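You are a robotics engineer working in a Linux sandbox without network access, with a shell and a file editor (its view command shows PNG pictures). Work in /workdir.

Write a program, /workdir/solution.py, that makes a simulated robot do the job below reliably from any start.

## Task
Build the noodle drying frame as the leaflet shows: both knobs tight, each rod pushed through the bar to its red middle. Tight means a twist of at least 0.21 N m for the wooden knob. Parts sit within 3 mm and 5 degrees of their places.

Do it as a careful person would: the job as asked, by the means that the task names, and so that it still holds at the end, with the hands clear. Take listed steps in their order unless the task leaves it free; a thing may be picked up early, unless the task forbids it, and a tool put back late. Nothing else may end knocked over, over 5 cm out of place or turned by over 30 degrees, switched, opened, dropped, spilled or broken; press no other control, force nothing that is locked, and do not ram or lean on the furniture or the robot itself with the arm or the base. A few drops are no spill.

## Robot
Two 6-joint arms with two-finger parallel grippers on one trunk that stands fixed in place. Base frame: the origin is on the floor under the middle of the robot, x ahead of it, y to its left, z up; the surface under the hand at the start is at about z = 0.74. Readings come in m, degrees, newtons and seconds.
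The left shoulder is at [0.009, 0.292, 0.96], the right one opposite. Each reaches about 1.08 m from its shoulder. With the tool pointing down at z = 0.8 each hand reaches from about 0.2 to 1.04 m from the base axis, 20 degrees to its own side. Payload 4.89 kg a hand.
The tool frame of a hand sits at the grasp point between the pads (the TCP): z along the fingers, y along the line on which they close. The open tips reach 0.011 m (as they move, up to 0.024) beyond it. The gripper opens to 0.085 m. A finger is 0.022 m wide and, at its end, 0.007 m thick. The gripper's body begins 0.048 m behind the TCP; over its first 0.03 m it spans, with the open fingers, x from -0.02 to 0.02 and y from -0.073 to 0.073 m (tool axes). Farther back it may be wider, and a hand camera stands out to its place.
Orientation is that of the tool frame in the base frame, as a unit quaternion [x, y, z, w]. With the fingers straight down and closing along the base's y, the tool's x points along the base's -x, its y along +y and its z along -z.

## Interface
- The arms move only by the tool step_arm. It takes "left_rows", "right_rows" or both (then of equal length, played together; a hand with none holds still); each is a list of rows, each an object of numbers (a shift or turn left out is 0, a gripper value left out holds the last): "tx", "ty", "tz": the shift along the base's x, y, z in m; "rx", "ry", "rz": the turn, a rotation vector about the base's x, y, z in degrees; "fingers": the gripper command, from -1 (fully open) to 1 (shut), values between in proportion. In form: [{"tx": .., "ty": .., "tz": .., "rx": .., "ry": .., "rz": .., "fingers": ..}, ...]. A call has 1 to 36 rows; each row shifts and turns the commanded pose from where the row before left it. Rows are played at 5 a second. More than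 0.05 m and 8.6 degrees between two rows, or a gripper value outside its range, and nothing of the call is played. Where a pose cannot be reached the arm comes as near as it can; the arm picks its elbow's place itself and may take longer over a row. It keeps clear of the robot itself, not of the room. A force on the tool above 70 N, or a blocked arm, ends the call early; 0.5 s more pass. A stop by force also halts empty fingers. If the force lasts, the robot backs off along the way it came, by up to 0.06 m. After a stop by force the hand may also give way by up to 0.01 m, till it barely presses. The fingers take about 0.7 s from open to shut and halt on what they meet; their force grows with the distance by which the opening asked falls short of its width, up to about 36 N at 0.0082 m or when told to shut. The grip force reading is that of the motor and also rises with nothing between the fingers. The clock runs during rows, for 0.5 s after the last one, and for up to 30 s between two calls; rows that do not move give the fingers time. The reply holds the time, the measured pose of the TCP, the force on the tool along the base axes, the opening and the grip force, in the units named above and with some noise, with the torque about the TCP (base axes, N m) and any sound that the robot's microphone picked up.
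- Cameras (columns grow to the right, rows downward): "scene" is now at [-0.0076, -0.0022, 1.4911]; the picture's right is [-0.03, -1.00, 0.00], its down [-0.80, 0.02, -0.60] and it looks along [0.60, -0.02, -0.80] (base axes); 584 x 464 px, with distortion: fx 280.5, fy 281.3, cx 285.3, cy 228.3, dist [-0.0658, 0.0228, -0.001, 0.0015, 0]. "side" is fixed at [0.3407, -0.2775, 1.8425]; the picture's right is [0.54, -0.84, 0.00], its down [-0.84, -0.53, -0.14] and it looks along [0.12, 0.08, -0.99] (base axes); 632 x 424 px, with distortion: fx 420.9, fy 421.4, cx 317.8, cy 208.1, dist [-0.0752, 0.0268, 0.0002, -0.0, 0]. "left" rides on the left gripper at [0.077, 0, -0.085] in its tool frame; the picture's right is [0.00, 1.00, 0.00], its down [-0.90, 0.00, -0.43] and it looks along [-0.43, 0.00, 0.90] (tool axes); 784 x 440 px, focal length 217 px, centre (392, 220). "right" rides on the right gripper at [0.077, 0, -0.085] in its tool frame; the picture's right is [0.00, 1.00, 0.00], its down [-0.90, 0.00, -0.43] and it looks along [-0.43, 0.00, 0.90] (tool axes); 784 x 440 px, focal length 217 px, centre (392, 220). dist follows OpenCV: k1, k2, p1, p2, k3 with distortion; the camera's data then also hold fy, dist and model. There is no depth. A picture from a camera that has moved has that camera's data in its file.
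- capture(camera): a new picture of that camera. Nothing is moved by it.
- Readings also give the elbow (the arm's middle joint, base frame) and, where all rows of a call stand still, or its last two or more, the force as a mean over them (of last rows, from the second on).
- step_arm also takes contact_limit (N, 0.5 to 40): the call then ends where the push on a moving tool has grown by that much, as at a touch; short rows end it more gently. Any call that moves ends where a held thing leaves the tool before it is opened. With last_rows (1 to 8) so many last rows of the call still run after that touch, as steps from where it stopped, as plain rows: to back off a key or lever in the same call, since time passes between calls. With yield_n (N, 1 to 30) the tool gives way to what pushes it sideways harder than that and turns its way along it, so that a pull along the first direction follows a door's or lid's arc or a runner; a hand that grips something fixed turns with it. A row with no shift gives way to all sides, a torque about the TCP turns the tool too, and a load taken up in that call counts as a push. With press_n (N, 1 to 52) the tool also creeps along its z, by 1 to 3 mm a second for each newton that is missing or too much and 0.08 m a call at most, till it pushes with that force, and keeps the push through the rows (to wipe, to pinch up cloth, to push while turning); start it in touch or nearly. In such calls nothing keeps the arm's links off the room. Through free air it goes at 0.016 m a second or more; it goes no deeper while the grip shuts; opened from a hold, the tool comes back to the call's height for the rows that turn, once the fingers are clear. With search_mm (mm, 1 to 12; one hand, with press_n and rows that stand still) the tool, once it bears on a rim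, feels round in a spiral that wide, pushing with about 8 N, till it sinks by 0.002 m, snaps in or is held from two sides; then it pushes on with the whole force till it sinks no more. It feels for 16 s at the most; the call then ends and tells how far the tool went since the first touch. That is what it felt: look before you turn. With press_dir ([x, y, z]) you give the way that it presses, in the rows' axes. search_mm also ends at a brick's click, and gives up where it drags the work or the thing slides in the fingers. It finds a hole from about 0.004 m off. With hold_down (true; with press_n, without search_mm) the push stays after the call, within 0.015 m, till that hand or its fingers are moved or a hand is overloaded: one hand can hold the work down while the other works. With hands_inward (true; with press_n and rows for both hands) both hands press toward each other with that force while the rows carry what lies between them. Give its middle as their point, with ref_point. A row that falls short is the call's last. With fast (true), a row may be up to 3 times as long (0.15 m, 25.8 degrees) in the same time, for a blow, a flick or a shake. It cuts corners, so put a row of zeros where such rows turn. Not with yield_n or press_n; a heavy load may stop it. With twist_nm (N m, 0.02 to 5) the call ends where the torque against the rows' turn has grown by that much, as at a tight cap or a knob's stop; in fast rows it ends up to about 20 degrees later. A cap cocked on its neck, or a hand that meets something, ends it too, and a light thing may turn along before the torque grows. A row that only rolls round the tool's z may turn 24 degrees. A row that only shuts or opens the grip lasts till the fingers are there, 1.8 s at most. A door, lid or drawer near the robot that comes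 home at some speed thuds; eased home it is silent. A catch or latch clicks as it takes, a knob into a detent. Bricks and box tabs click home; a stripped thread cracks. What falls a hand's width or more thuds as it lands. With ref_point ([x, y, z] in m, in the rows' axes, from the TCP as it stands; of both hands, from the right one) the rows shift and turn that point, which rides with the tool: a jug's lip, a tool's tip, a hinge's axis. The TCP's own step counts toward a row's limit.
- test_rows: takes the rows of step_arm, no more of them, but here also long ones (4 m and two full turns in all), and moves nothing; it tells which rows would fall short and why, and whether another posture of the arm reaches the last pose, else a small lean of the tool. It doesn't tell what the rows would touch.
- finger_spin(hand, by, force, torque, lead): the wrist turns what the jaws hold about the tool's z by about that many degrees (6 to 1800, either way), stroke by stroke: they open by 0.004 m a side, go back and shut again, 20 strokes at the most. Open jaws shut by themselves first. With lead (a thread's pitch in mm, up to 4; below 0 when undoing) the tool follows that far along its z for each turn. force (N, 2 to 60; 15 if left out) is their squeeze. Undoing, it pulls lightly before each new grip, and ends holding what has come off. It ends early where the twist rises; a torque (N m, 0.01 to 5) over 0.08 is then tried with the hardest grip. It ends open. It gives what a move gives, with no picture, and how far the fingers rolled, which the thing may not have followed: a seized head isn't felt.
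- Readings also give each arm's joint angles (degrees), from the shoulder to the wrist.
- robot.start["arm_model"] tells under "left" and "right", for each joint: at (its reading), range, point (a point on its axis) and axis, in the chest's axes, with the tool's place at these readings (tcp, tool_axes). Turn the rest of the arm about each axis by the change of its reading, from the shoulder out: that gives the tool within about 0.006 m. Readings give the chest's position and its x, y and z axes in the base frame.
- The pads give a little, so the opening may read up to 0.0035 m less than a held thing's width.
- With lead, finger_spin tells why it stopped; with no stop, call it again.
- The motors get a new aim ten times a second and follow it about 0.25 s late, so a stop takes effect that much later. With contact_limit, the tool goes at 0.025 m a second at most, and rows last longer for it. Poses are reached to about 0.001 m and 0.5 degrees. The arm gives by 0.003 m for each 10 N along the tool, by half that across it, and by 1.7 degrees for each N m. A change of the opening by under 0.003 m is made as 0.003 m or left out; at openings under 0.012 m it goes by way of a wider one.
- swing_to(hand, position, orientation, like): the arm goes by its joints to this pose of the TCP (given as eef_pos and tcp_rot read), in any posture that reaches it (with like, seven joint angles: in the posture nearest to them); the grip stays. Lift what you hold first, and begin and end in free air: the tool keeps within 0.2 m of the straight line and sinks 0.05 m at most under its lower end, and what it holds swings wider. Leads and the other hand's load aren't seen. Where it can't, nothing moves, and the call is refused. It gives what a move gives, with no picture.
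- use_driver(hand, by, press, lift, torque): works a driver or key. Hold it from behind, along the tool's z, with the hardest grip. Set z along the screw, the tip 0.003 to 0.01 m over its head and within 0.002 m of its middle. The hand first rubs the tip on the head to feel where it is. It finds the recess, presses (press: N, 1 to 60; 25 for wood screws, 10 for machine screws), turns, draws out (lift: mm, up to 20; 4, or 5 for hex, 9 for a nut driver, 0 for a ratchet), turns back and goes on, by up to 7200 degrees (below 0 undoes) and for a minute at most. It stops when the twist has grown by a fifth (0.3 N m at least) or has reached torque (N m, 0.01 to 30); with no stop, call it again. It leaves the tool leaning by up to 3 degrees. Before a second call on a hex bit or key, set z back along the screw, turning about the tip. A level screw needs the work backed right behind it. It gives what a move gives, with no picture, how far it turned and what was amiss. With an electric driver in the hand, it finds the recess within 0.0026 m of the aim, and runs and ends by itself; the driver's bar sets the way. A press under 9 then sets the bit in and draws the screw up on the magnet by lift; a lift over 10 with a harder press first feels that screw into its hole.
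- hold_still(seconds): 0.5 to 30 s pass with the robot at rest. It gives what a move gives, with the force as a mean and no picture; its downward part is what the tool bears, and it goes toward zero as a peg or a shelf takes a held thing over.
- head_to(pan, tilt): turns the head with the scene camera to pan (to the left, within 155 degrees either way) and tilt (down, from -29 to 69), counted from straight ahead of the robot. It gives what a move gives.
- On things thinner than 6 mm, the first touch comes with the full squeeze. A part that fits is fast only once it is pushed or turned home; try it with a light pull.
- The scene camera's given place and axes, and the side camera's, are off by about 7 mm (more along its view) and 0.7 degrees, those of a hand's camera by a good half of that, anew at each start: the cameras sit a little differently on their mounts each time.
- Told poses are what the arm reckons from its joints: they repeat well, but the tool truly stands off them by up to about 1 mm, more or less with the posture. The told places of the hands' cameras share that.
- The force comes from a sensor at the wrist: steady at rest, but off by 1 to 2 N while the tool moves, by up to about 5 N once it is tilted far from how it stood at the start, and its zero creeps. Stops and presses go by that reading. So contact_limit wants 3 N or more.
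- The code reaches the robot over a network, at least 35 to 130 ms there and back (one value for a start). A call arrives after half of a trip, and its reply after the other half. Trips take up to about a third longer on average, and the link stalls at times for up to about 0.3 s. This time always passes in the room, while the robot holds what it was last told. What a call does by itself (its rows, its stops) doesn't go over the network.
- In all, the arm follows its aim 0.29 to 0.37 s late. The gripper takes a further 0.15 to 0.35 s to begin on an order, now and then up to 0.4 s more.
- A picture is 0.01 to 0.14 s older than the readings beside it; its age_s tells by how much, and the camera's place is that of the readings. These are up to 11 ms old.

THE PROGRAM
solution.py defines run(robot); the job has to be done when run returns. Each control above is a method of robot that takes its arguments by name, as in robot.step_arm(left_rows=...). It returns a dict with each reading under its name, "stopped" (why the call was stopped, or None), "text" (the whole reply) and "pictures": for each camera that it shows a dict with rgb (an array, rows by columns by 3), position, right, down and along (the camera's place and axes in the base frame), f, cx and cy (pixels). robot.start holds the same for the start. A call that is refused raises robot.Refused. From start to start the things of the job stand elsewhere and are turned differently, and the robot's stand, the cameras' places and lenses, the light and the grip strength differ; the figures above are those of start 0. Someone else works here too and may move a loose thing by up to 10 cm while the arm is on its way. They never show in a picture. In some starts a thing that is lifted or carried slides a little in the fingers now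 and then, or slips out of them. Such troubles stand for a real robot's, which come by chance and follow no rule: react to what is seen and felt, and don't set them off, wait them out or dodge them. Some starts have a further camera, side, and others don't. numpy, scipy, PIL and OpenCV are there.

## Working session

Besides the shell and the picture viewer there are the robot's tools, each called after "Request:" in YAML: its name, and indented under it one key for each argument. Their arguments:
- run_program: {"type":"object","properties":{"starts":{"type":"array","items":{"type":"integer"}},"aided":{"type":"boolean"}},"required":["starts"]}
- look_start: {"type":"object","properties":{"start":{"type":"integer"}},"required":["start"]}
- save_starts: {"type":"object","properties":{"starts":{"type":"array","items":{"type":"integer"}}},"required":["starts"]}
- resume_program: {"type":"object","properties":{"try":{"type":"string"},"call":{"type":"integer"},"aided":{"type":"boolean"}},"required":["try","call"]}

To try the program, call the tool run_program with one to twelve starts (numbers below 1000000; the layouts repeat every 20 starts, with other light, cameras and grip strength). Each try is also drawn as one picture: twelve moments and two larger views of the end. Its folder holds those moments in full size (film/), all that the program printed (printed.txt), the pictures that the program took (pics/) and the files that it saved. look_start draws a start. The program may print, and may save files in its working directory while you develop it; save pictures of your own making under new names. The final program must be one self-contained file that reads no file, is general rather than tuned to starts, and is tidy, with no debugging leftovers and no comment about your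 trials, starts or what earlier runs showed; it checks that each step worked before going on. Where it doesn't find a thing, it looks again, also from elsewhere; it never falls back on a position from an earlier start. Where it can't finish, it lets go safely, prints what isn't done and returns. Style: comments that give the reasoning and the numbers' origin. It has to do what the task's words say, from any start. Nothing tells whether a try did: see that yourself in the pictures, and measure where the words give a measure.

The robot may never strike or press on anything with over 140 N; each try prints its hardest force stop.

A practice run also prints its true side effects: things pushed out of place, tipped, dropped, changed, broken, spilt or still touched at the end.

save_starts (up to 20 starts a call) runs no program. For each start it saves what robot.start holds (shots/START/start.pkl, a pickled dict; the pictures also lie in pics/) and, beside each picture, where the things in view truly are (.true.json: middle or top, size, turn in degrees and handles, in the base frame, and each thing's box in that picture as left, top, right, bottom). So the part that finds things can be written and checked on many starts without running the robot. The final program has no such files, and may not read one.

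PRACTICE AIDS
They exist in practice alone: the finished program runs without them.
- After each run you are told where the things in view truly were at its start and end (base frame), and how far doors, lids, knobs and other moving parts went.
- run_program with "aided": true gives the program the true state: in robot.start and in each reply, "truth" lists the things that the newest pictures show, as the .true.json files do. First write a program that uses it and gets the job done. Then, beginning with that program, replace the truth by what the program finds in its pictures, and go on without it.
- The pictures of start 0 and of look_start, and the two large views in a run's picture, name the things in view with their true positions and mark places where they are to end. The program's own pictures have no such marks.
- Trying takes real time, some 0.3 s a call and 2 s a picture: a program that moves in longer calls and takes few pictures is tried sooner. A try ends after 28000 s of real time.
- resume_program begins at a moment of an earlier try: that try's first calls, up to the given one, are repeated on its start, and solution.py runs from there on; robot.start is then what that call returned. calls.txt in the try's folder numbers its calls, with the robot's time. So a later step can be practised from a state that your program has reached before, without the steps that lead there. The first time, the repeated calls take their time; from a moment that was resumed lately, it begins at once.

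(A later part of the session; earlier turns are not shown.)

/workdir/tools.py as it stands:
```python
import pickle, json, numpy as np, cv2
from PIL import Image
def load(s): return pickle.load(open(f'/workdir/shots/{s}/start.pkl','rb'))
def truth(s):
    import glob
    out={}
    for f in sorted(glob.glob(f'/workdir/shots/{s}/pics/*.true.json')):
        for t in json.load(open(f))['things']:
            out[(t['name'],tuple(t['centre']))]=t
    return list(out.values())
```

View /workdir/tmp/m.png

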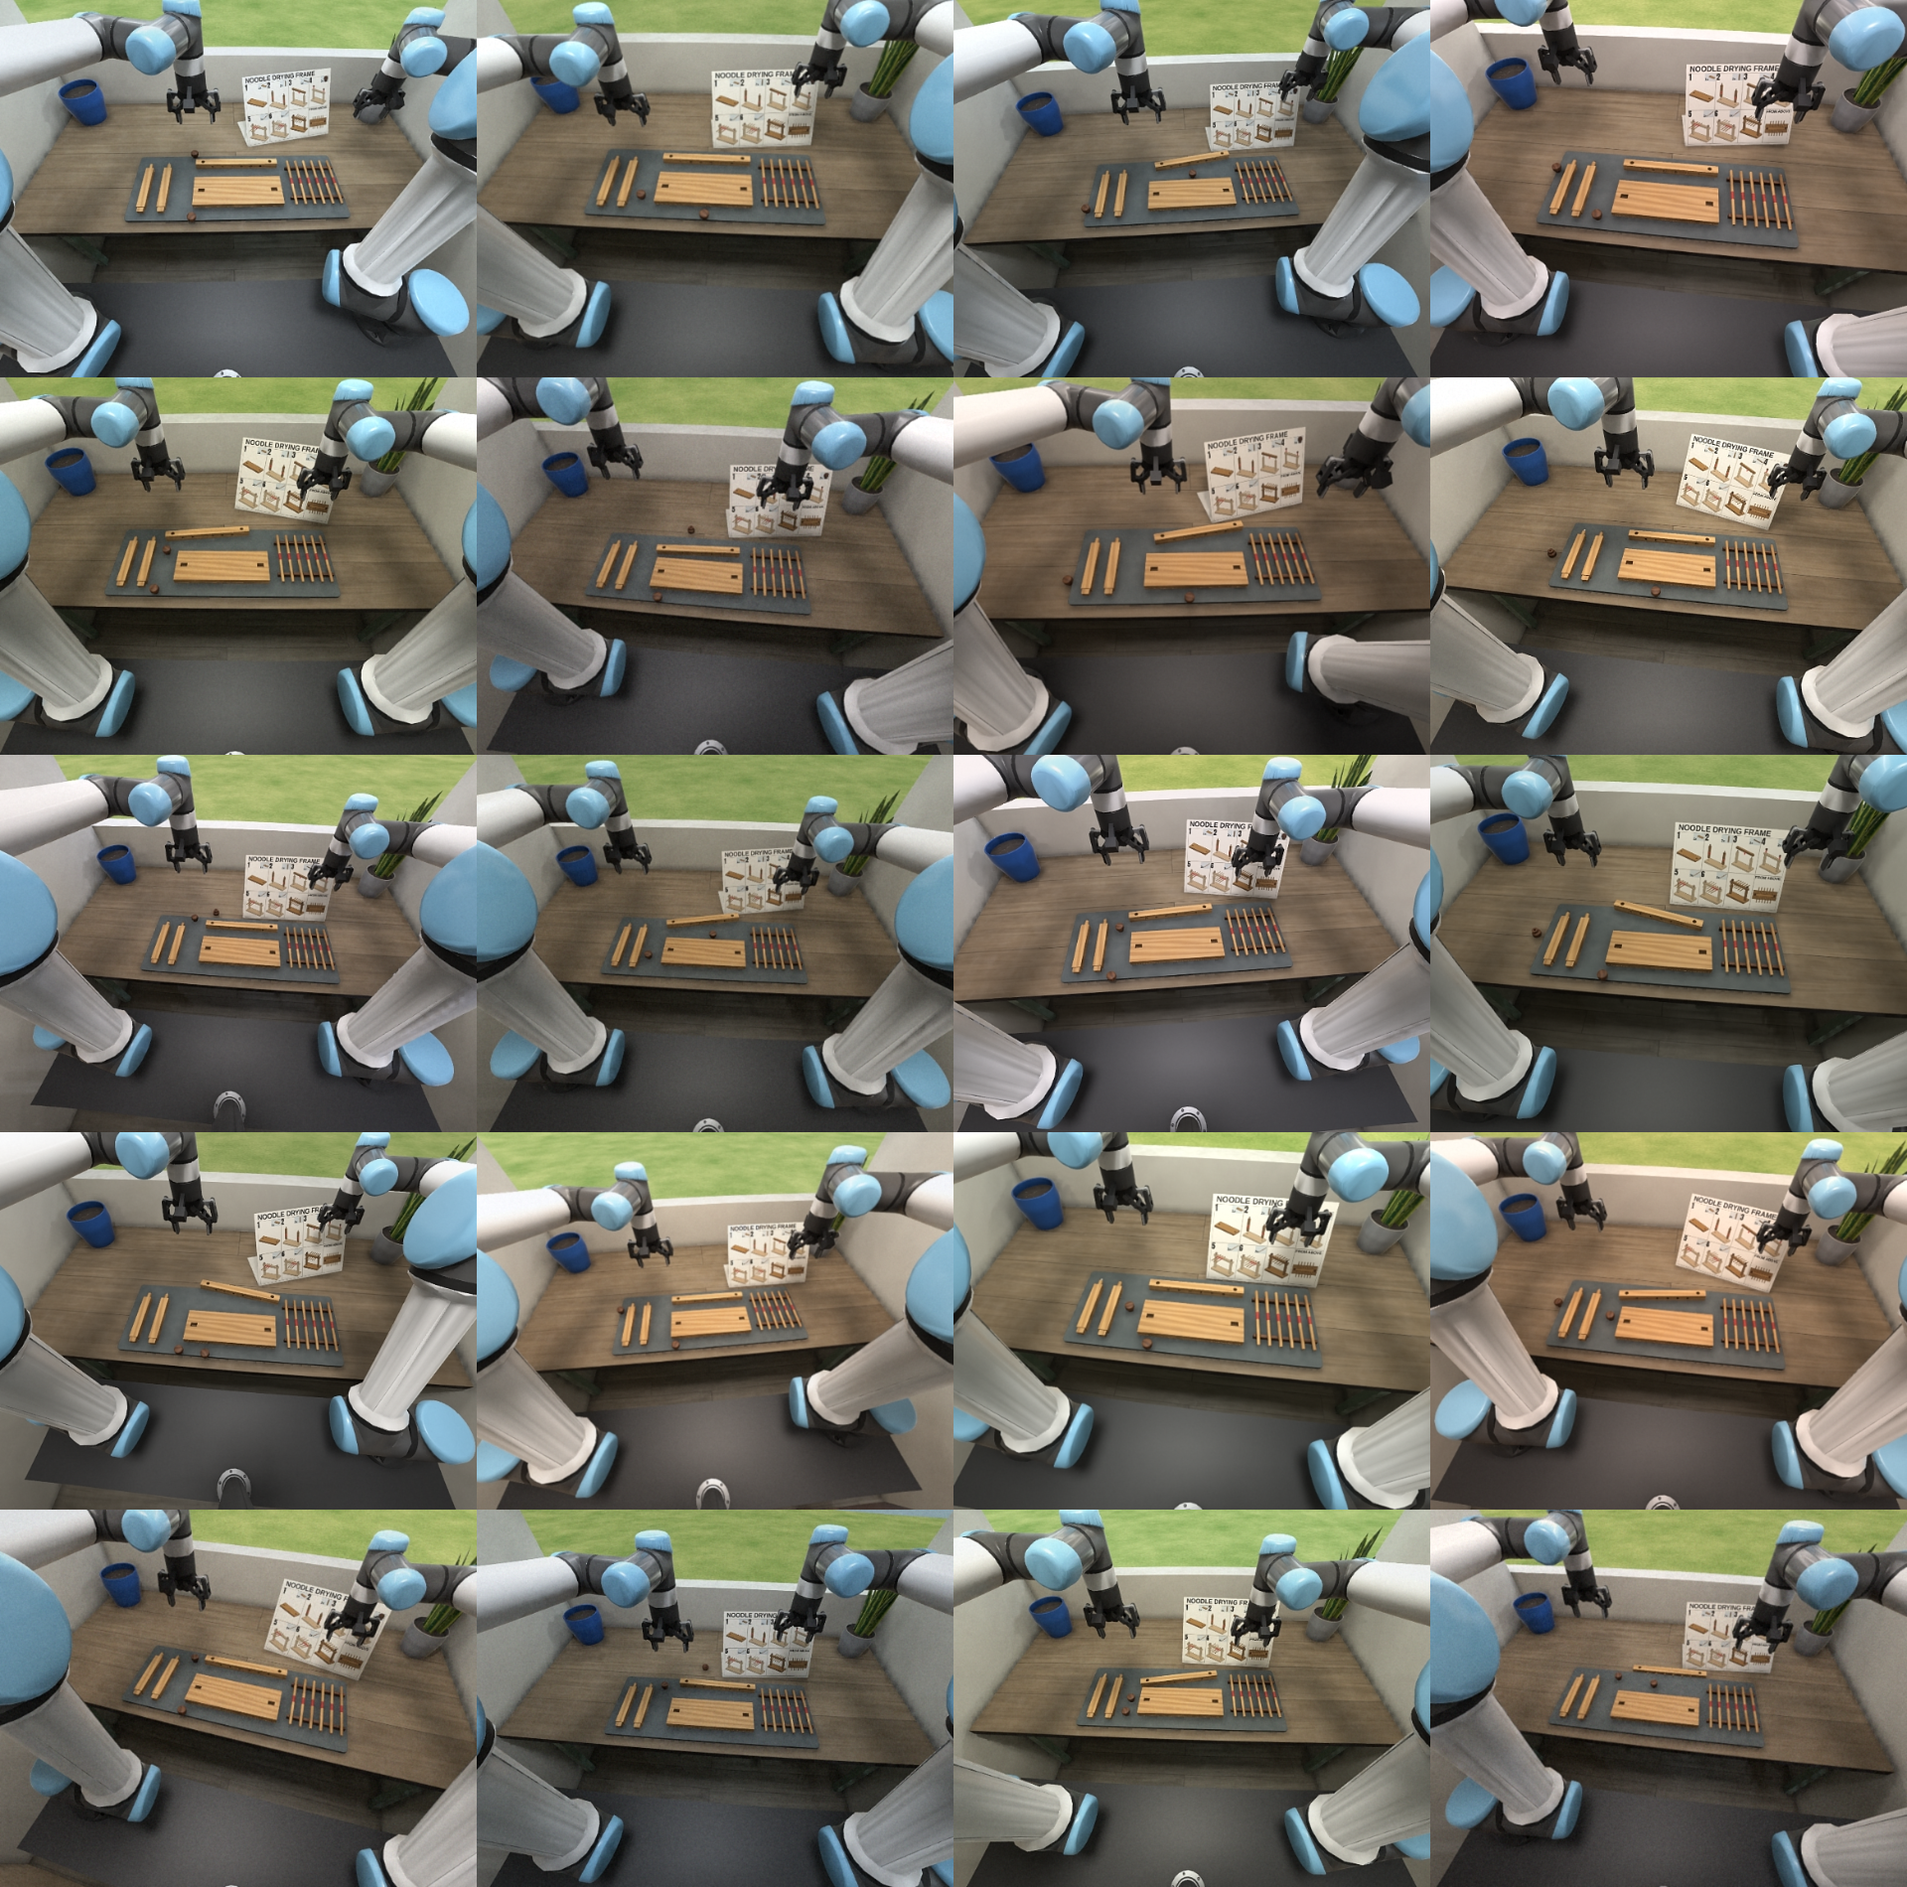

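```bash
cd /workdir; python3 -c "
from tools import *
for s in range(20):
    T=truth(s)
    g=lambda n:[t for t in T if t['name']==n]
    b=g('frame base')[0]
    print(s,'base',b['centre'],b['yaw'],'| bar',[(t['centre'],t['yaw'],t['tilt']) for t in g('holed bar')],'| knobs',[(t['centre'],t['tilt']) for t in g('wooden knob')])
    print('      posts',[(t['centre'],t['yaw'],t['tilt']) for t in g('frame post')],'rods',len(g('drying rod')),g('drying rod')[0]['centre'],'leaf',[(t['centre'],t['yaw']) for t in g('noodle drying frame leaflet')], set(t['name'] for t in T)-{'frame base','frame post','holed bar','wooden knob','drying rod','noodle drying frame leaflet','noodle frame board'})
"
```

```text
0 base [0.505, -0.05, 0.767] -90.0 | bar [([0.65, -0.05, 0.768], -90.0, 0)] | knobs [([0.392, 0.119, 0.769], 0), ([0.706, 0.13, 0.769], 0)]
      posts [([0.539, 0.31, 0.766], -90.0, 90), ([0.539, 0.235, 0.766], -90.0, 90)] rods 6 [0.55, -0.268, 0.771] leaf [([0.918, -0.294, 0.873], -77.0)] set()
1 base [0.505, 0.05, 0.767] -90.0 | bar [([0.65, 0.05, 0.768], -90.0, 0)] | knobs [([0.399, 0.043, 0.769], 0), ([0.469, 0.272, 0.769], 0)]
      posts [([0.539, 0.41, 0.766], -90.0, 90), ([0.539, 0.335, 0.766], -90.0, 90)] rods 6 [0.55, -0.168, 0.771] leaf [([0.853, -0.173, 0.873], -84.0)] set()
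2 base [0.505, -0.05, 0.767] -90.0 | bar [([0.689, -0.069, 0.768], -81.0, 0)] | knobs [([0.457, 0.364, 0.769], 0), ([0.607, -0.063, 0.769], 0)]
      posts [([0.539, 0.31, 0.766], -90.0, 90), ([0.539, 0.235, 0.766], -90.0, 90)] rods 6 [0.55, -0.268, 0.771] leaf [([0.869, -0.372, 0.873], -88.0)] set()
3 base [0.455, 0.05, 0.767] -90.0 | bar [([0.6, 0.05, 0.768], -90.0, 0)] | knobs [([0.38, 0.265, 0.769], 0), ([0.557, 0.464, 0.769], 0)]
      posts [([0.489, 0.41, 0.766], -90.0, 90), ([0.489, 0.335, 0.766], -90.0, 90)] rods 6 [0.5, -0.168, 0.771] leaf [([0.866, -0.192, 0.873], -82.0)] set()
4 base [0.505, 0.05, 0.767] -90.0 | bar [([0.672, 0.116, 0.768], -85.0, 0)] | knobs [([0.405, 0.282, 0.769], 0), ([0.58, 0.268, 0.769], 0)]
      posts [([0.539, 0.41, 0.766], -90.0, 90), ([0.539, 0.335, 0.766], -90.0, 90)] rods 6 [0.55, -0.168, 0.771] leaf [([0.897, -0.221, 0.873], -103.0)] set()
5 base [0.455, 0.1, 0.767] -90.0 | bar [([0.577, 0.113, 0.768], 92.0, 0)] | knobs [([0.349, 0.23, 0.769], 0), ([0.706, 0.161, 0.756], 180)]
      posts [([0.489, 0.46, 0.766], -90.0, 90), ([0.489, 0.385, 0.766], -90.0, 90)] rods 6 [0.5, -0.118, 0.771] leaf [([0.804, -0.209, 0.873], -83.0)] set()
6 base [0.455, -0.05, 0.767] -90.0 | bar [([0.624, -0.072, 0.768], -79.0, 0)] | knobs [([0.427, 0.384, 0.756], 5), ([0.348, -0.026, 0.769], 0)]
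      posts [([0.489, 0.31, 0.766], -90.0, 90), ([0.489, 0.235, 0.766], -90.0, 90)] rods 6 [0.5, -0.268, 0.771] leaf [] set()
7 base [0.505, 0.05, 0.767] -90.0 | bar [([0.65, 0.05, 0.768], -90.0, 0)] | knobs [([0.533, 0.509, 0.756], 180), ([0.401, 0.08, 0.769], 0)]
      posts [([0.539, 0.41, 0.766], -90.0, 90), ([0.539, 0.335, 0.766], -90.0, 90)] rods 6 [0.55, -0.168, 0.771] leaf [([0.918, -0.178, 0.873], -107.0)] set()
8 base [0.455, 0.0, 0.767] -90.0 | bar [([0.6, 0.0, 0.768], -90.0, 0)] | knobs [([0.634, 0.233, 0.769], 0), ([0.697, 0.135, 0.756], 180)]
      posts [([0.489, 0.36, 0.766], -90.0, 90), ([0.489, 0.285, 0.766], -90.0, 90)] rods 6 [0.5, -0.218, 0.771] leaf [([0.78, -0.212, 0.873], -88.0)] set()
9 base [0.505, 0.05, 0.767] -90.0 | bar [([0.691, 0.067, 0.768], -79.0, 0)] | knobs [([0.604, 0.017, 0.769], 0), ([0.479, 0.281, 0.769], 0)]
      posts [([0.539, 0.41, 0.766], -90.0, 90), ([0.539, 0.335, 0.766], -90.0, 90)] rods 6 [0.55, -0.168, 0.771] leaf [([0.888, -0.223, 0.873], -79.0)] set()
10 base [0.455, 0.0, 0.767] -90.0 | bar [([0.617, 0.016, 0.768], -86.0, 0)] | knobs [([0.342, 0.23, 0.769], 0), ([0.553, 0.22, 0.769], 0)]
      posts [([0.489, 0.36, 0.766], -90.0, 90), ([0.489, 0.285, 0.766], -90.0, 90)] rods 6 [0.5, -0.218, 0.771] leaf [([0.814, -0.271, 0.873], -100.0)] set()
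11 base [0.505, 0.05, 0.767] -90.0 | bar [([0.667, 0.074, 0.768], -104.0, 0)] | knobs [([0.556, 0.505, 0.756], 180), ([0.395, 0.22, 0.769], 0)]
      posts [([0.539, 0.41, 0.766], -90.0, 90), ([0.539, 0.335, 0.766], -90.0, 90)] rods 6 [0.55, -0.168, 0.771] leaf [([0.844, -0.179, 0.873], -92.0)] set()
12 base [0.405, 0.05, 0.767] -90.0 | bar [([0.589, 0.028, 0.768], -100.0, 0)] | knobs [([0.299, 0.228, 0.769], 0), ([0.293, 0.132, 0.769], 0)]
      posts [([0.439, 0.41, 0.766], -90.0, 90), ([0.439, 0.335, 0.766], -90.0, 90)] rods 6 [0.45, -0.168, 0.771] leaf [([0.808, -0.227, 0.873], -71.0)] set()
13 base [0.505, -0.05, 0.767] -90.0 | bar [([0.65, -0.05, 0.768], -90.0, 0)] | knobs [([0.401, 0.101, 0.769], 0), ([0.611, 0.361, 0.769], 0)]
      posts [([0.539, 0.31, 0.766], -90.0, 90), ([0.539, 0.235, 0.766], -90.0, 90)] rods 6 [0.55, -0.268, 0.771] leaf [([0.836, -0.381, 0.873], -89.0)] set()
14 base [0.455, 0.05, 0.767] -90.0 | bar [([0.6, 0.05, 0.768], -90.0, 0)] | knobs [([0.353, 0.18, 0.769], 0), ([0.49, 0.27, 0.769], 0)]
      posts [([0.489, 0.41, 0.766], -90.0, 90), ([0.489, 0.335, 0.766], -90.0, 90)] rods 6 [0.5, -0.168, 0.771] leaf [([0.773, -0.192, 0.873], -90.0)] set()
15 base [0.455, 0.05, 0.767] -90.0 | bar [([0.602, 0.077, 0.768], 97.0, 0)] | knobs [([0.477, 0.258, 0.769], 0), ([0.526, 0.483, 0.757], 8)]
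      posts [([0.489, 0.41, 0.766], -90.0, 90), ([0.489, 0.335, 0.766], -90.0, 90)] rods 6 [0.5, -0.168, 0.771] leaf [([0.839, -0.189, 0.873], -107.0)] set()
16 base [0.505, 0.15, 0.767] -90.0 | bar [([0.665, 0.143, 0.768], -90.0, 0)] | knobs [([0.395, 0.312, 0.769], 0), ([0.656, 0.359, 0.769], 0)]
      posts [([0.539, 0.51, 0.766], -90.0, 90), ([0.539, 0.435, 0.766], -90.0, 90)] rods 6 [0.55, -0.068, 0.771] leaf [([0.873, -0.134, 0.873], -102.0)] set()
17 base [0.505, 0.05, 0.767] -90.0 | bar [([0.666, 0.033, 0.768], 88.0, 0)] | knobs [([0.8, 0.099, 0.755], 70), ([0.646, 0.27, 0.769], 0)]
      posts [([0.539, 0.41, 0.766], -90.0, 90), ([0.539, 0.335, 0.766], -90.0, 90)] rods 6 [0.55, -0.168, 0.771] leaf [([0.857, -0.192, 0.873], -86.0)] set()
18 base [0.505, 0.05, 0.767] -90.0 | bar [([0.633, 0.065, 0.768], 100.0, 0)] | knobs [([0.517, 0.26, 0.769], 0), ([0.448, 0.268, 0.769], 0)]
      posts [([0.539, 0.41, 0.766], -90.0, 90), ([0.539, 0.335, 0.766], -90.0, 90)] rods 6 [0.55, -0.168, 0.771] leaf [([0.845, -0.157, 0.873], -93.0)] set()
19 base [0.505, 0.1, 0.767] -90.0 | bar [([0.728, 0.068, 0.754], -90.0, 0)] | knobs [([0.632, 0.127, 0.769], 0), ([0.657, 0.291, 0.769], 0)]
      posts [([0.539, 0.46, 0.766], -90.0, 90), ([0.539, 0.385, 0.766], -90.0, 90)] rods 6 [0.55, -0.118, 0.771] leaf [([0.878, -0.196, 0.873], -86.0)] set()
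```

```bash
cd /workdir; python3 -c "
from tools import *
im=load(14)['pictures']['scene']['rgb']
Image.fromarray(cv2.resize(im[60:290,120:500],None,fx=4,fy=4,interpolation=cv2.INTER_CUBIC)).save('tmp/a.png')
im=load(0)['pictures']['left']['rgb']
Image.fromarray(cv2.resize(im[0:300,0:620],None,fx=3,fy=3,interpolation=cv2.INTER_CUBIC)).save('tmp/b.png')
"; cat shots/0/pics/000_left.true.json | head -c 600
```

```text
{"time_s": 0.0, "things": [{"name": "frame post", "centre": [0.539, 0.31, 0.766], "size": [0.032, 0.024, 0.242], "yaw": -90.0, "tilt": 90, "foot_top_z": [0.754, 0.778], "box": [501, 72, 557, 221]}, {"name": "frame post", "centre": [0.539, 0.235, 0.766], "size": [0.032, 0.024, 0.242], "yaw": -90.0, "tilt": 90, "foot_top_z": [0.754, 0.778], "box": [463, 72, 506, 221]}, {"name": "holed bar", "centre": [0.65, -0.05, 0.768], "size": [0.34, 0.03, 0.028], "yaw": -90.0, "tilt": 0, "foot_top_z": [0.754, 0.782], "box": [227, 206, 412, 227]}, {"name": "drying rod", "centre": [0.55, -0.268, 0.771], "size"
```

View /workdir/tmp/a.png

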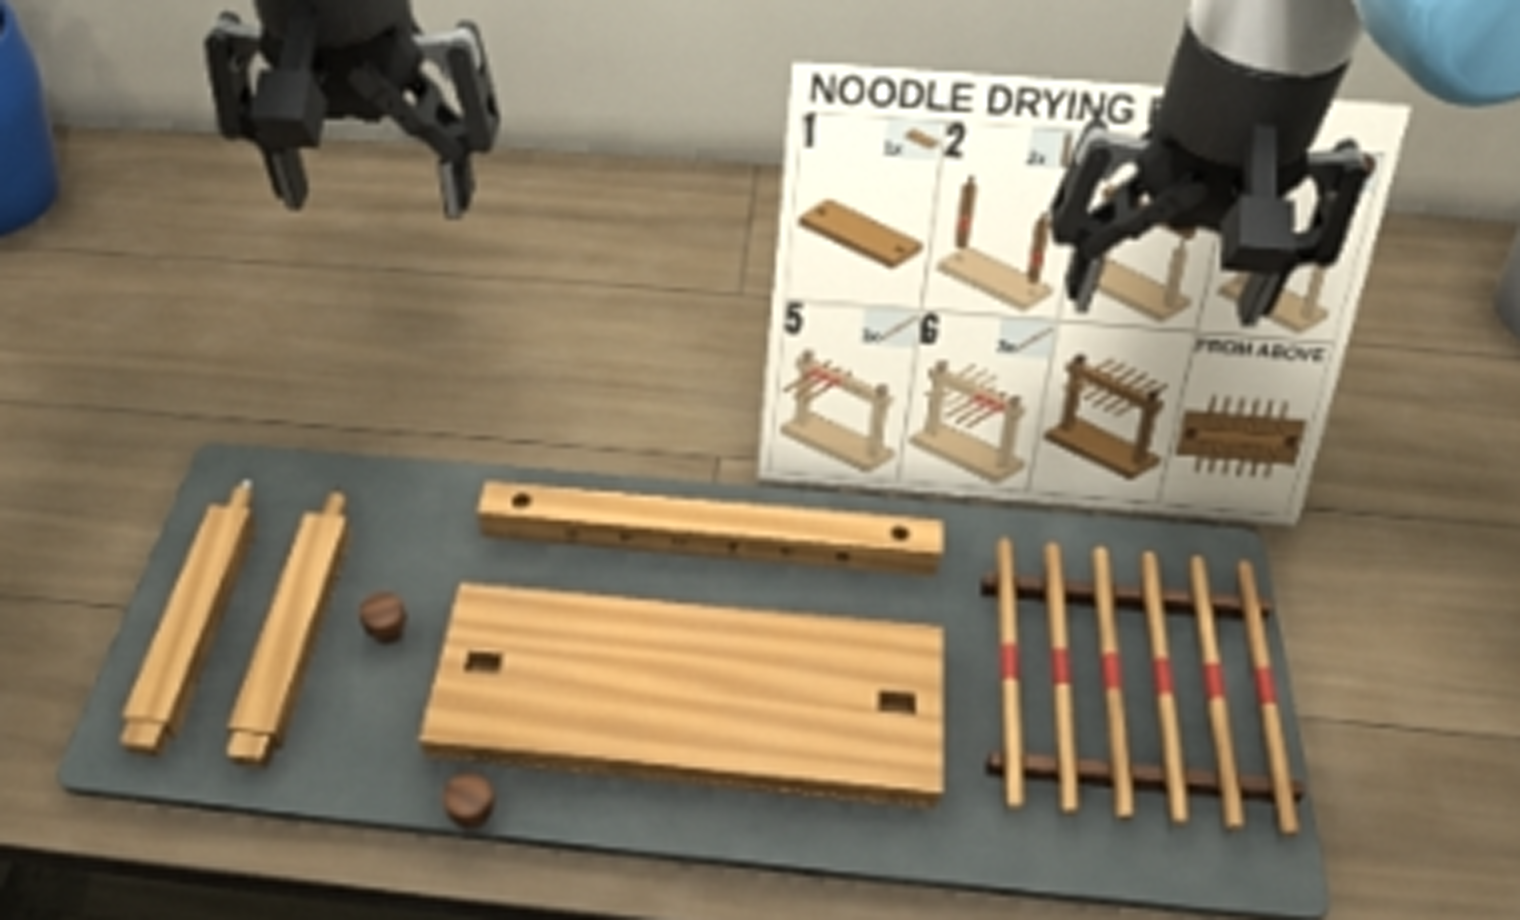

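View /workdir/tmp/b.png

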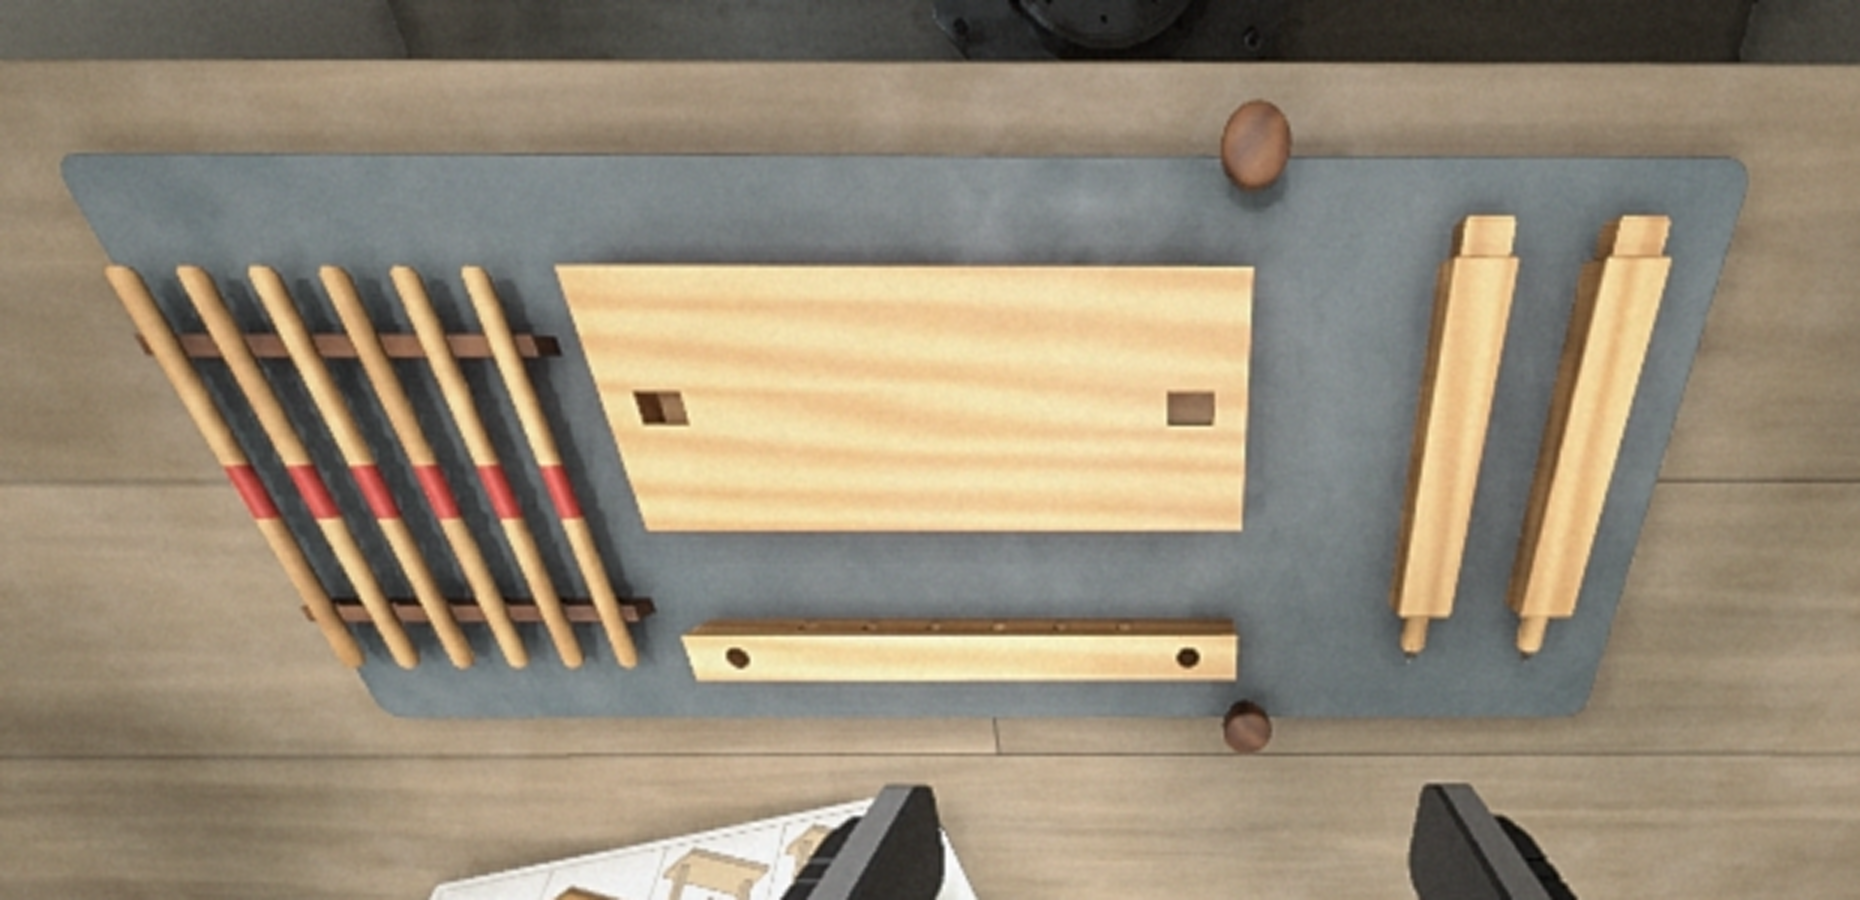

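```bash
cd /workdir; cat > lib0.py <<'E'
import numpy as np, cv2, pickle
from scipy.spatial.transform import Rotation as Rot
def unit(v):
    v=np.asarray(v,float); return v/np.linalg.norm(v)
def frame(z,y):
    z=unit(z); y=np.asarray(y,float); y=unit(y-z*(y@z)); return np.column_stack([np.cross(y,z),y,z])
def rot(axis,deg): return Rot.from_rotvec(unit(axis)*np.radians(deg)).as_matrix()
DOWN=frame([0,0,-1],[0,1,0])
class B:
    def __init__(s,robot):
        s.r=robot; s.last=robot.start; s.n=0
    def pose(s,h):
        return np.array(s.last[h+'_eef_pos']),Rot.from_quat(s.last[h+'_tcp_rot']).as_matrix()
    def call(s,name,**k):
        r=getattr(s.r,name)(**k)
        if 'left_eef_pos' in r: s.last=r
        return r
    def go(s,h,p=None,R=None,step=0.04,deg=8,fingers=None,**k):
        p0,R0=s.pose(h)
        p=p0 if p is None else np.array(p,float); R=R0 if R is None else R
        d=p-p0; w=np.degrees(Rot.from_matrix(R@R0.T).as_rotvec())
        n=int(max(1,np.ceil(np.linalg.norm(d)/step),np.ceil(np.linalg.norm(w)/deg)))
        row=dict(zip(['tx','ty','tz','rx','ry','rz'],map(float,np.r_[d,w]/n)))
        if fingers is not None: row['fingers']=fingers
        while n>0:
            m=min(n,36); n-=m
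            r=s.call('step_arm',**{h+'_rows':[row]*m},**k)
            if r['stopped']: print('stopped',r['stopped']); break
        return r
    def snap(s,cam,tag=''):
        r=s.call('capture',camera=cam)
        p=r['pictures'][cam]
        pickle.dump((p,{k:v for k,v in s.last.items() if k!='pictures'}),open(f'snap_{s.n:02d}_{tag}.pkl','wb')); s.n+=1
        return p
E
cat lib0.py > solution.py; cat >> solution.py <<'E'
def run(robot):
    b=B(robot)
    print(robot.start['truth'][:2])
    print(dir(robot))
    r=b.go('right',[0.70,-0.29,0.98],rot([0,1,0],-20)@DOWN); print(r['text']); print(r.keys(), r['pictures'].keys())
    b.snap('right')
    for y,z in [(-0.22,0.90),(-0.34,0.90),(-0.36,0.83),(-0.24,0.83)]:
        b.go('right',[0.79-(y+0.29)*0.23,y,z],rot([0,0,1],13)@rot([0,1,0],-40)@DOWN); b.snap('right')
    b.go('right',[0.6,-0.35,1.0],DOWN)
    for p in [(0.45,0.27,0.83),(0.65,0.27,0.83),(0.70,0.09,0.84),(0.54,0.09,0.83),(0.43,0.119,0.83)]:
        r=b.go('left',p,DOWN); b.snap('left')
    print(r['text'])
    b.go('left',[0.5,0.3,1.0],DOWN)
    b.go('right',[0.6,-0.35,0.85],DOWN); b.snap('right')
    b.go('right',[0.6,-0.12,0.85],DOWN); b.snap('right')
    b.go('right',[0.6,-0.08,0.83],rot([0,1,0],-30)@DOWN); b.snap('right')
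    b.go('right',[0.6,-0.35,1.0],DOWN)
E
```

```text
(no output)
```

Request:
run_program:
  starts: [0]
  aided: true

```text
start 0: the program ran to its end; ended at 30 s after 29 calls; force stops 0; side effects: none; picture: runs/002_start0/film.png
truly, at the start (base frame, m): frame post middle [0.539, 0.31, 0.766], turned -90.0 degrees; frame post middle [0.539, 0.235, 0.766], turned -90.0 degrees; holed bar middle [0.65, -0.05, 0.768], turned -90.0 degrees; drying rod middle [0.55, -0.268, 0.771], turned -90.0 degrees; drying rod middle [0.55, -0.303, 0.771], turned -90.0 degrees; drying rod middle [0.55, -0.338, 0.771], turned -90.0 degrees; drying rod middle [0.55, -0.373, 0.771], turned -90.0 degrees; drying rod middle [0.55, -0.408, 0.771], turned -90.0 degrees; drying rod middle [0.55, -0.443, 0.771], turned -90.0 degrees; wooden knob middle [0.392, 0.119, 0.769], turned -152.0 degrees; wooden knob middle [0.706, 0.13, 0.769], turned 92.0 degrees; frame base middle [0.505, -0.05, 0.767], turned -90.0 degrees; noodle frame board middle [0.55, -0.05, 0.755], turned -90.0 degrees; noodle drying frame leaflet middle [0.918, -0.294, 0.873], turned -77.0 degrees
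truly, at the end (base frame, m): frame post middle [0.539, 0.31, 0.766], turned -90.0 degrees; frame post middle [0.539, 0.235, 0.766], turned -90.0 degrees; holed bar middle [0.6, 0.03, 0.768], turned -89.0 degrees; drying rod middle [0.55, -0.268, 0.771], turned -90.0 degrees; drying rod middle [0.55, -0.303, 0.771], turned -90.0 degrees; drying rod middle [0.55, -0.338, 0.771], turned -90.0 degrees; drying rod middle [0.55, -0.373, 0.771], turned -90.0 degrees; drying rod middle [0.55, -0.408, 0.771], turned -90.0 degrees; drying rod middle [0.55, -0.443, 0.771], turned -90.0 degrees; wooden knob middle [0.392, 0.119, 0.769], turned -152.0 degrees; wooden knob middle [0.706, 0.13, 0.769], turned 92.0 degrees; noodle drying frame leaflet middle [0.918, -0.294, 0.873], turned -77.0 degrees; noodle frame board middle [0.55, -0.05, 0.755], turned -90.0 degrees; frame base middle [0.505, -0.05, 0.767], turned -90.0 degrees
__', '__format__', '__ge__', '__getattr__', '__getattribute__', '__getstate__', '__gt__', '__hash__', '__init__', '__init_subclass__', '__le__', '__lt__', '__module__', '__ne__', '__new__', '__reduce__', '__reduce_ex__', '__repr__', '__setattr__', '__sizeof__', '__static_attributes__', '__str__', '__subclasshook__', '__weakref__', '_answer', '_n', 'start']
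t: 2.1
left_eef_pos: [0.5551, 0.0814, 1.0675]
left_tcp_rot: [0.0, 1.0, -0.001, 0.0]
left_contact_force: [0.1, -0.2, 0.1]
left_wrist_torque: [0.02, -0.01, -0.01]
left_gripper_width: 0.0852
left_grip_force: 0.0
left_joint angles: [21.4, 13.3, 0.0, 86.2, 99.5, 90.0, 21.4]
left_elbow: [0.148, 0.3778, 1.3742]
right_eef_pos: [0.6997, -0.2894, 0.9805]
right_tcp_rot: [-0.002, 0.985, -0.001, 0.171]
right_contact_force: [-0.3, -0.9, 0.0]
right_wrist_torque: [0.13, -0.07, 0.05]
right_gripper_width: 0.0852
right_grip_force: 0.0
right_joint angles: [-0.4, 16.6, 0.0, 102.8, 139.1, 89.9, -0.6]
right_elbow: [0.182, -0.4139, 1.3669]
right joints allow a turn about the tool's z of: [170.0, -170.0]
chest position: [-0.0002, 0.0001, 0.96]
chest axes: [[1.0, 0.0001, 0.0], [-0.0001, 1.0, 0.0001], [0.0, -0.0001, 1.0]]
head pan, tilt: [-1.6, 53.5]
dict_keys(['stopped', 'text', 't', 'left_eef_pos', 'left_tcp_rot', 'left_contact_force', 'left_wrist_torque', 'left_gripper_width', 'left_grip_force', 'left_joint angles', 'left_elbow', 'right_eef_pos', 'right_tcp_rot', 'right_contact_force', 'right_wrist_torque', 'right_gripper_width', 'right_grip_force', 'right_joint angles', 'right_elbow', "right joints allow a turn about the tool's z of", 'chest position', 'chest axes', 'head pan, tilt', 'truth', 'pictures']) dict_keys([])
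t: 21.0
left_eef_pos: [0.4297, 0.1188, 0.8296]
left_tcp_rot: [0.0, 1.0, 0.001, 0.001]
left_contact_force: [0.3, 0.6, 0.3]
left_wrist_torque: [-0.06, 0.03, 0.0]
left_gripper_width: 0.0852
left_grip_force: 0.0
left_joint angles: [22.9, 14.4, 0.0, 125.6, 140.0, 90.2, 22.9]
left_elbow: [0.1542, 0.3729, 1.372]
right_eef_pos: [0.5999, -0.3493, 0.9997]
right_tcp_rot: [0.0, 1.0, 0.002, -0.001]
right_contact_force: [-0.2, 0.4, -0.5]
right_wrist_torque: [-0.04, -0.04, 0.0]
right_gripper_width: 0.0852
right_grip_force: 0.1
right_joint angles: [-6.9, 8.3, 0.0, 102.4, 110.6, 89.9, -6.8]
right_elbow: [0.122, -0.4201, 1.3811]
left joints allow a turn about the tool's z of: [190.0, -150.0]
chest position: [-0.0002, 0.0001, 0.96]
chest axes: [[1.0, 0.0001, 0.0], [-0.0001, 1.0, 0.0], [0.0, 0.0, 1.0]]
head pan, tilt: [-1.6, 53.5]
```

```bash
cd /workdir; ls -R runs/002_start0 | head -80; cat runs/002_start0/calls.txt | cut -c1-200; head -c 1500 runs/002_start0/printed.txt
```

```text
runs/002_start0:
calls.txt
film
film.png
pics
printed.txt
snap_00_.pkl
snap_01_.pkl
snap_02_.pkl
snap_03_.pkl
snap_04_.pkl
snap_05_.pkl
snap_06_.pkl
snap_07_.pkl
snap_08_.pkl
snap_09_.pkl
snap_10_.pkl
snap_11_.pkl
snap_12_.pkl
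solution.py

runs/002_start0/film:
00_0s.png
01_5s.png
02_5s.png
03_13s.png
04_13s.png
05_20s.png
06_20s.png
07_25s.png
08_25s.png
09_30s.png
10_30s.png
11_30s.png

runs/002_start0/pics:
000_left.json
000_left.png
000_right.json
000_right.png
000_scene.json
000_scene.png
000_side.json
000_side.png
002_right.json
002_right.png
004_right.json
004_right.png
007_right.json
007_right.png
009_right.json
009_right.png
011_right.json
011_right.png
015_left.json
015_left.png
017_left.json
017_left.png
019_left.json
019_left.png
022_left.json
022_left.png
024_left.json
024_left.png
027_right.json
027_right.png
030_right.json
030_right.png
032_right.json
032_right.png
1 2.1 s step_arm
2 2.1 s capture
3 3.7 s step_arm
4 3.8 s capture
5 5.3 s step_arm
6 5.3 s capture
7 6.5 s step_arm
8 6.5 s capture
9 8.1 s step_arm
10 8.1 s capture
11 10.2 s step_arm
12 12.7 s step_arm
13 12.7 s capture
14 14.6 s step_arm
15 14.7 s capture
16 17.2 s step_arm
17 17.3 s capture
18 19.7 s step_arm
19 19.7 s capture
20 21.0 s step_arm
21 21.1 s capture
22 23.1 s step_arm
23 24.6 s step_arm
24 24.7 s capture
25 26.6 s step_arm
26 26.6 s capture
27 28.1 s step_arm
28 28.2 s capture
29 30.4 s step_arm
[{'name': 'frame post', 'centre': [0.539, 0.31, 0.766], 'size': [0.032, 0.024, 0.242], 'yaw': -90.0, 'tilt': 90, 'foot_top_z': [0.754, 0.778]}, {'name': 'frame post', 'centre': [0.539, 0.235, 0.766], 'size': [0.032, 0.024, 0.242], 'yaw': -90.0, 'tilt': 90, 'foot_top_z': [0.754, 0.778]}]
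['Refused', '__class__', '__copy__', '__deepcopy__', '__delattr__', '__dict__', '__dir__', '__doc__', '__eq__', '__firstlineno__', '__format__', '__ge__', '__getattr__', '__getattribute__', '__getstate__', '__gt__', '__hash__', '__init__', '__init_subclass__', '__le__', '__lt__', '__module__', '__ne__', '__new__', '__reduce__', '__reduce_ex__', '__repr__', '__setattr__', '__sizeof__', '__static_attributes__', '__str__', '__subclasshook__', '__weakref__', '_answer', '_n', 'start']
t: 2.1
left_eef_pos: [0.5551, 0.0814, 1.0675]
left_tcp_rot: [0.0, 1.0, -0.001, 0.0]
left_contact_force: [0.1, -0.2, 0.1]
left_wrist_torque: [0.02, -0.01, -0.01]
left_gripper_width: 0.0852
left_grip_force: 0.0
left_joint angles: [21.4, 13.3, 0.0, 86.2, 99.5, 90.0, 21.4]
left_elbow: [0.148, 0.3778, 1.3742]
right_eef_pos: [0.6997, -0.2894, 0.9805]
right_tcp_rot: [-0.002, 0.985, -0.001, 0.171]
right_contact_force: [-0.3, -0.9, 0.0]
right_wrist_torque: [0.13, -0.07, 0.05]
right_gripper_width: 0.0852
right_grip_force: 0.0
right_joint angles: [-0.4, 16.6, 0.0, 102.8, 139.1, 89.9, -0.6]
right_elbow: [0.182, -0.4139, 1.3669]
right joints allow a turn about the tool's z of: [170.0, -170.0]
chest position: [-0.0002, 0.0001, 0.96
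```

View /workdir/runs/002_start0/film.png

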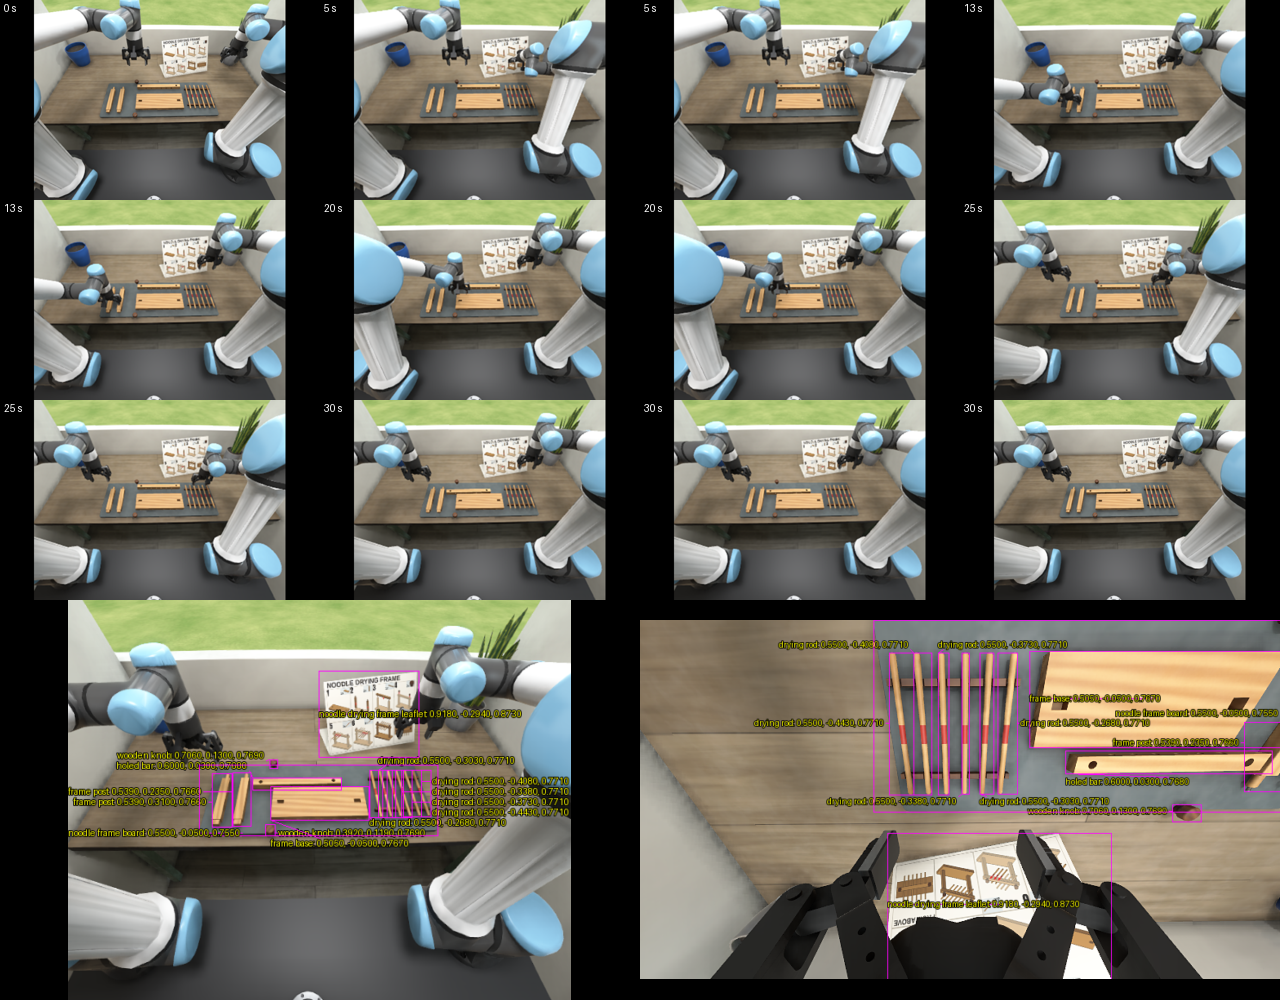

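```bash
cd /workdir; python3 -c "
from tools import *
L=[pickle.load(open(f'runs/002_start0/snap_{i:02d}_.pkl','rb'))[0]['rgb'] for i in range(13)]
f=lambda im:im[::-1,::-1]
Image.fromarray(cv2.resize(np.vstack([np.hstack([f(L[1]),f(L[2])]),np.hstack([f(L[4]),f(L[3])])]),None,fx=1.25,fy=1.25,interpolation=cv2.INTER_CUBIC)).save('tmp/a.png')
Image.fromarray(np.vstack([np.hstack(L[5:7]),np.hstack(L[7:9]),np.hstack(L[9:11]),np.hstack(L[11:13])])).save('tmp/b.png')
"
```

```text
(no output)
```

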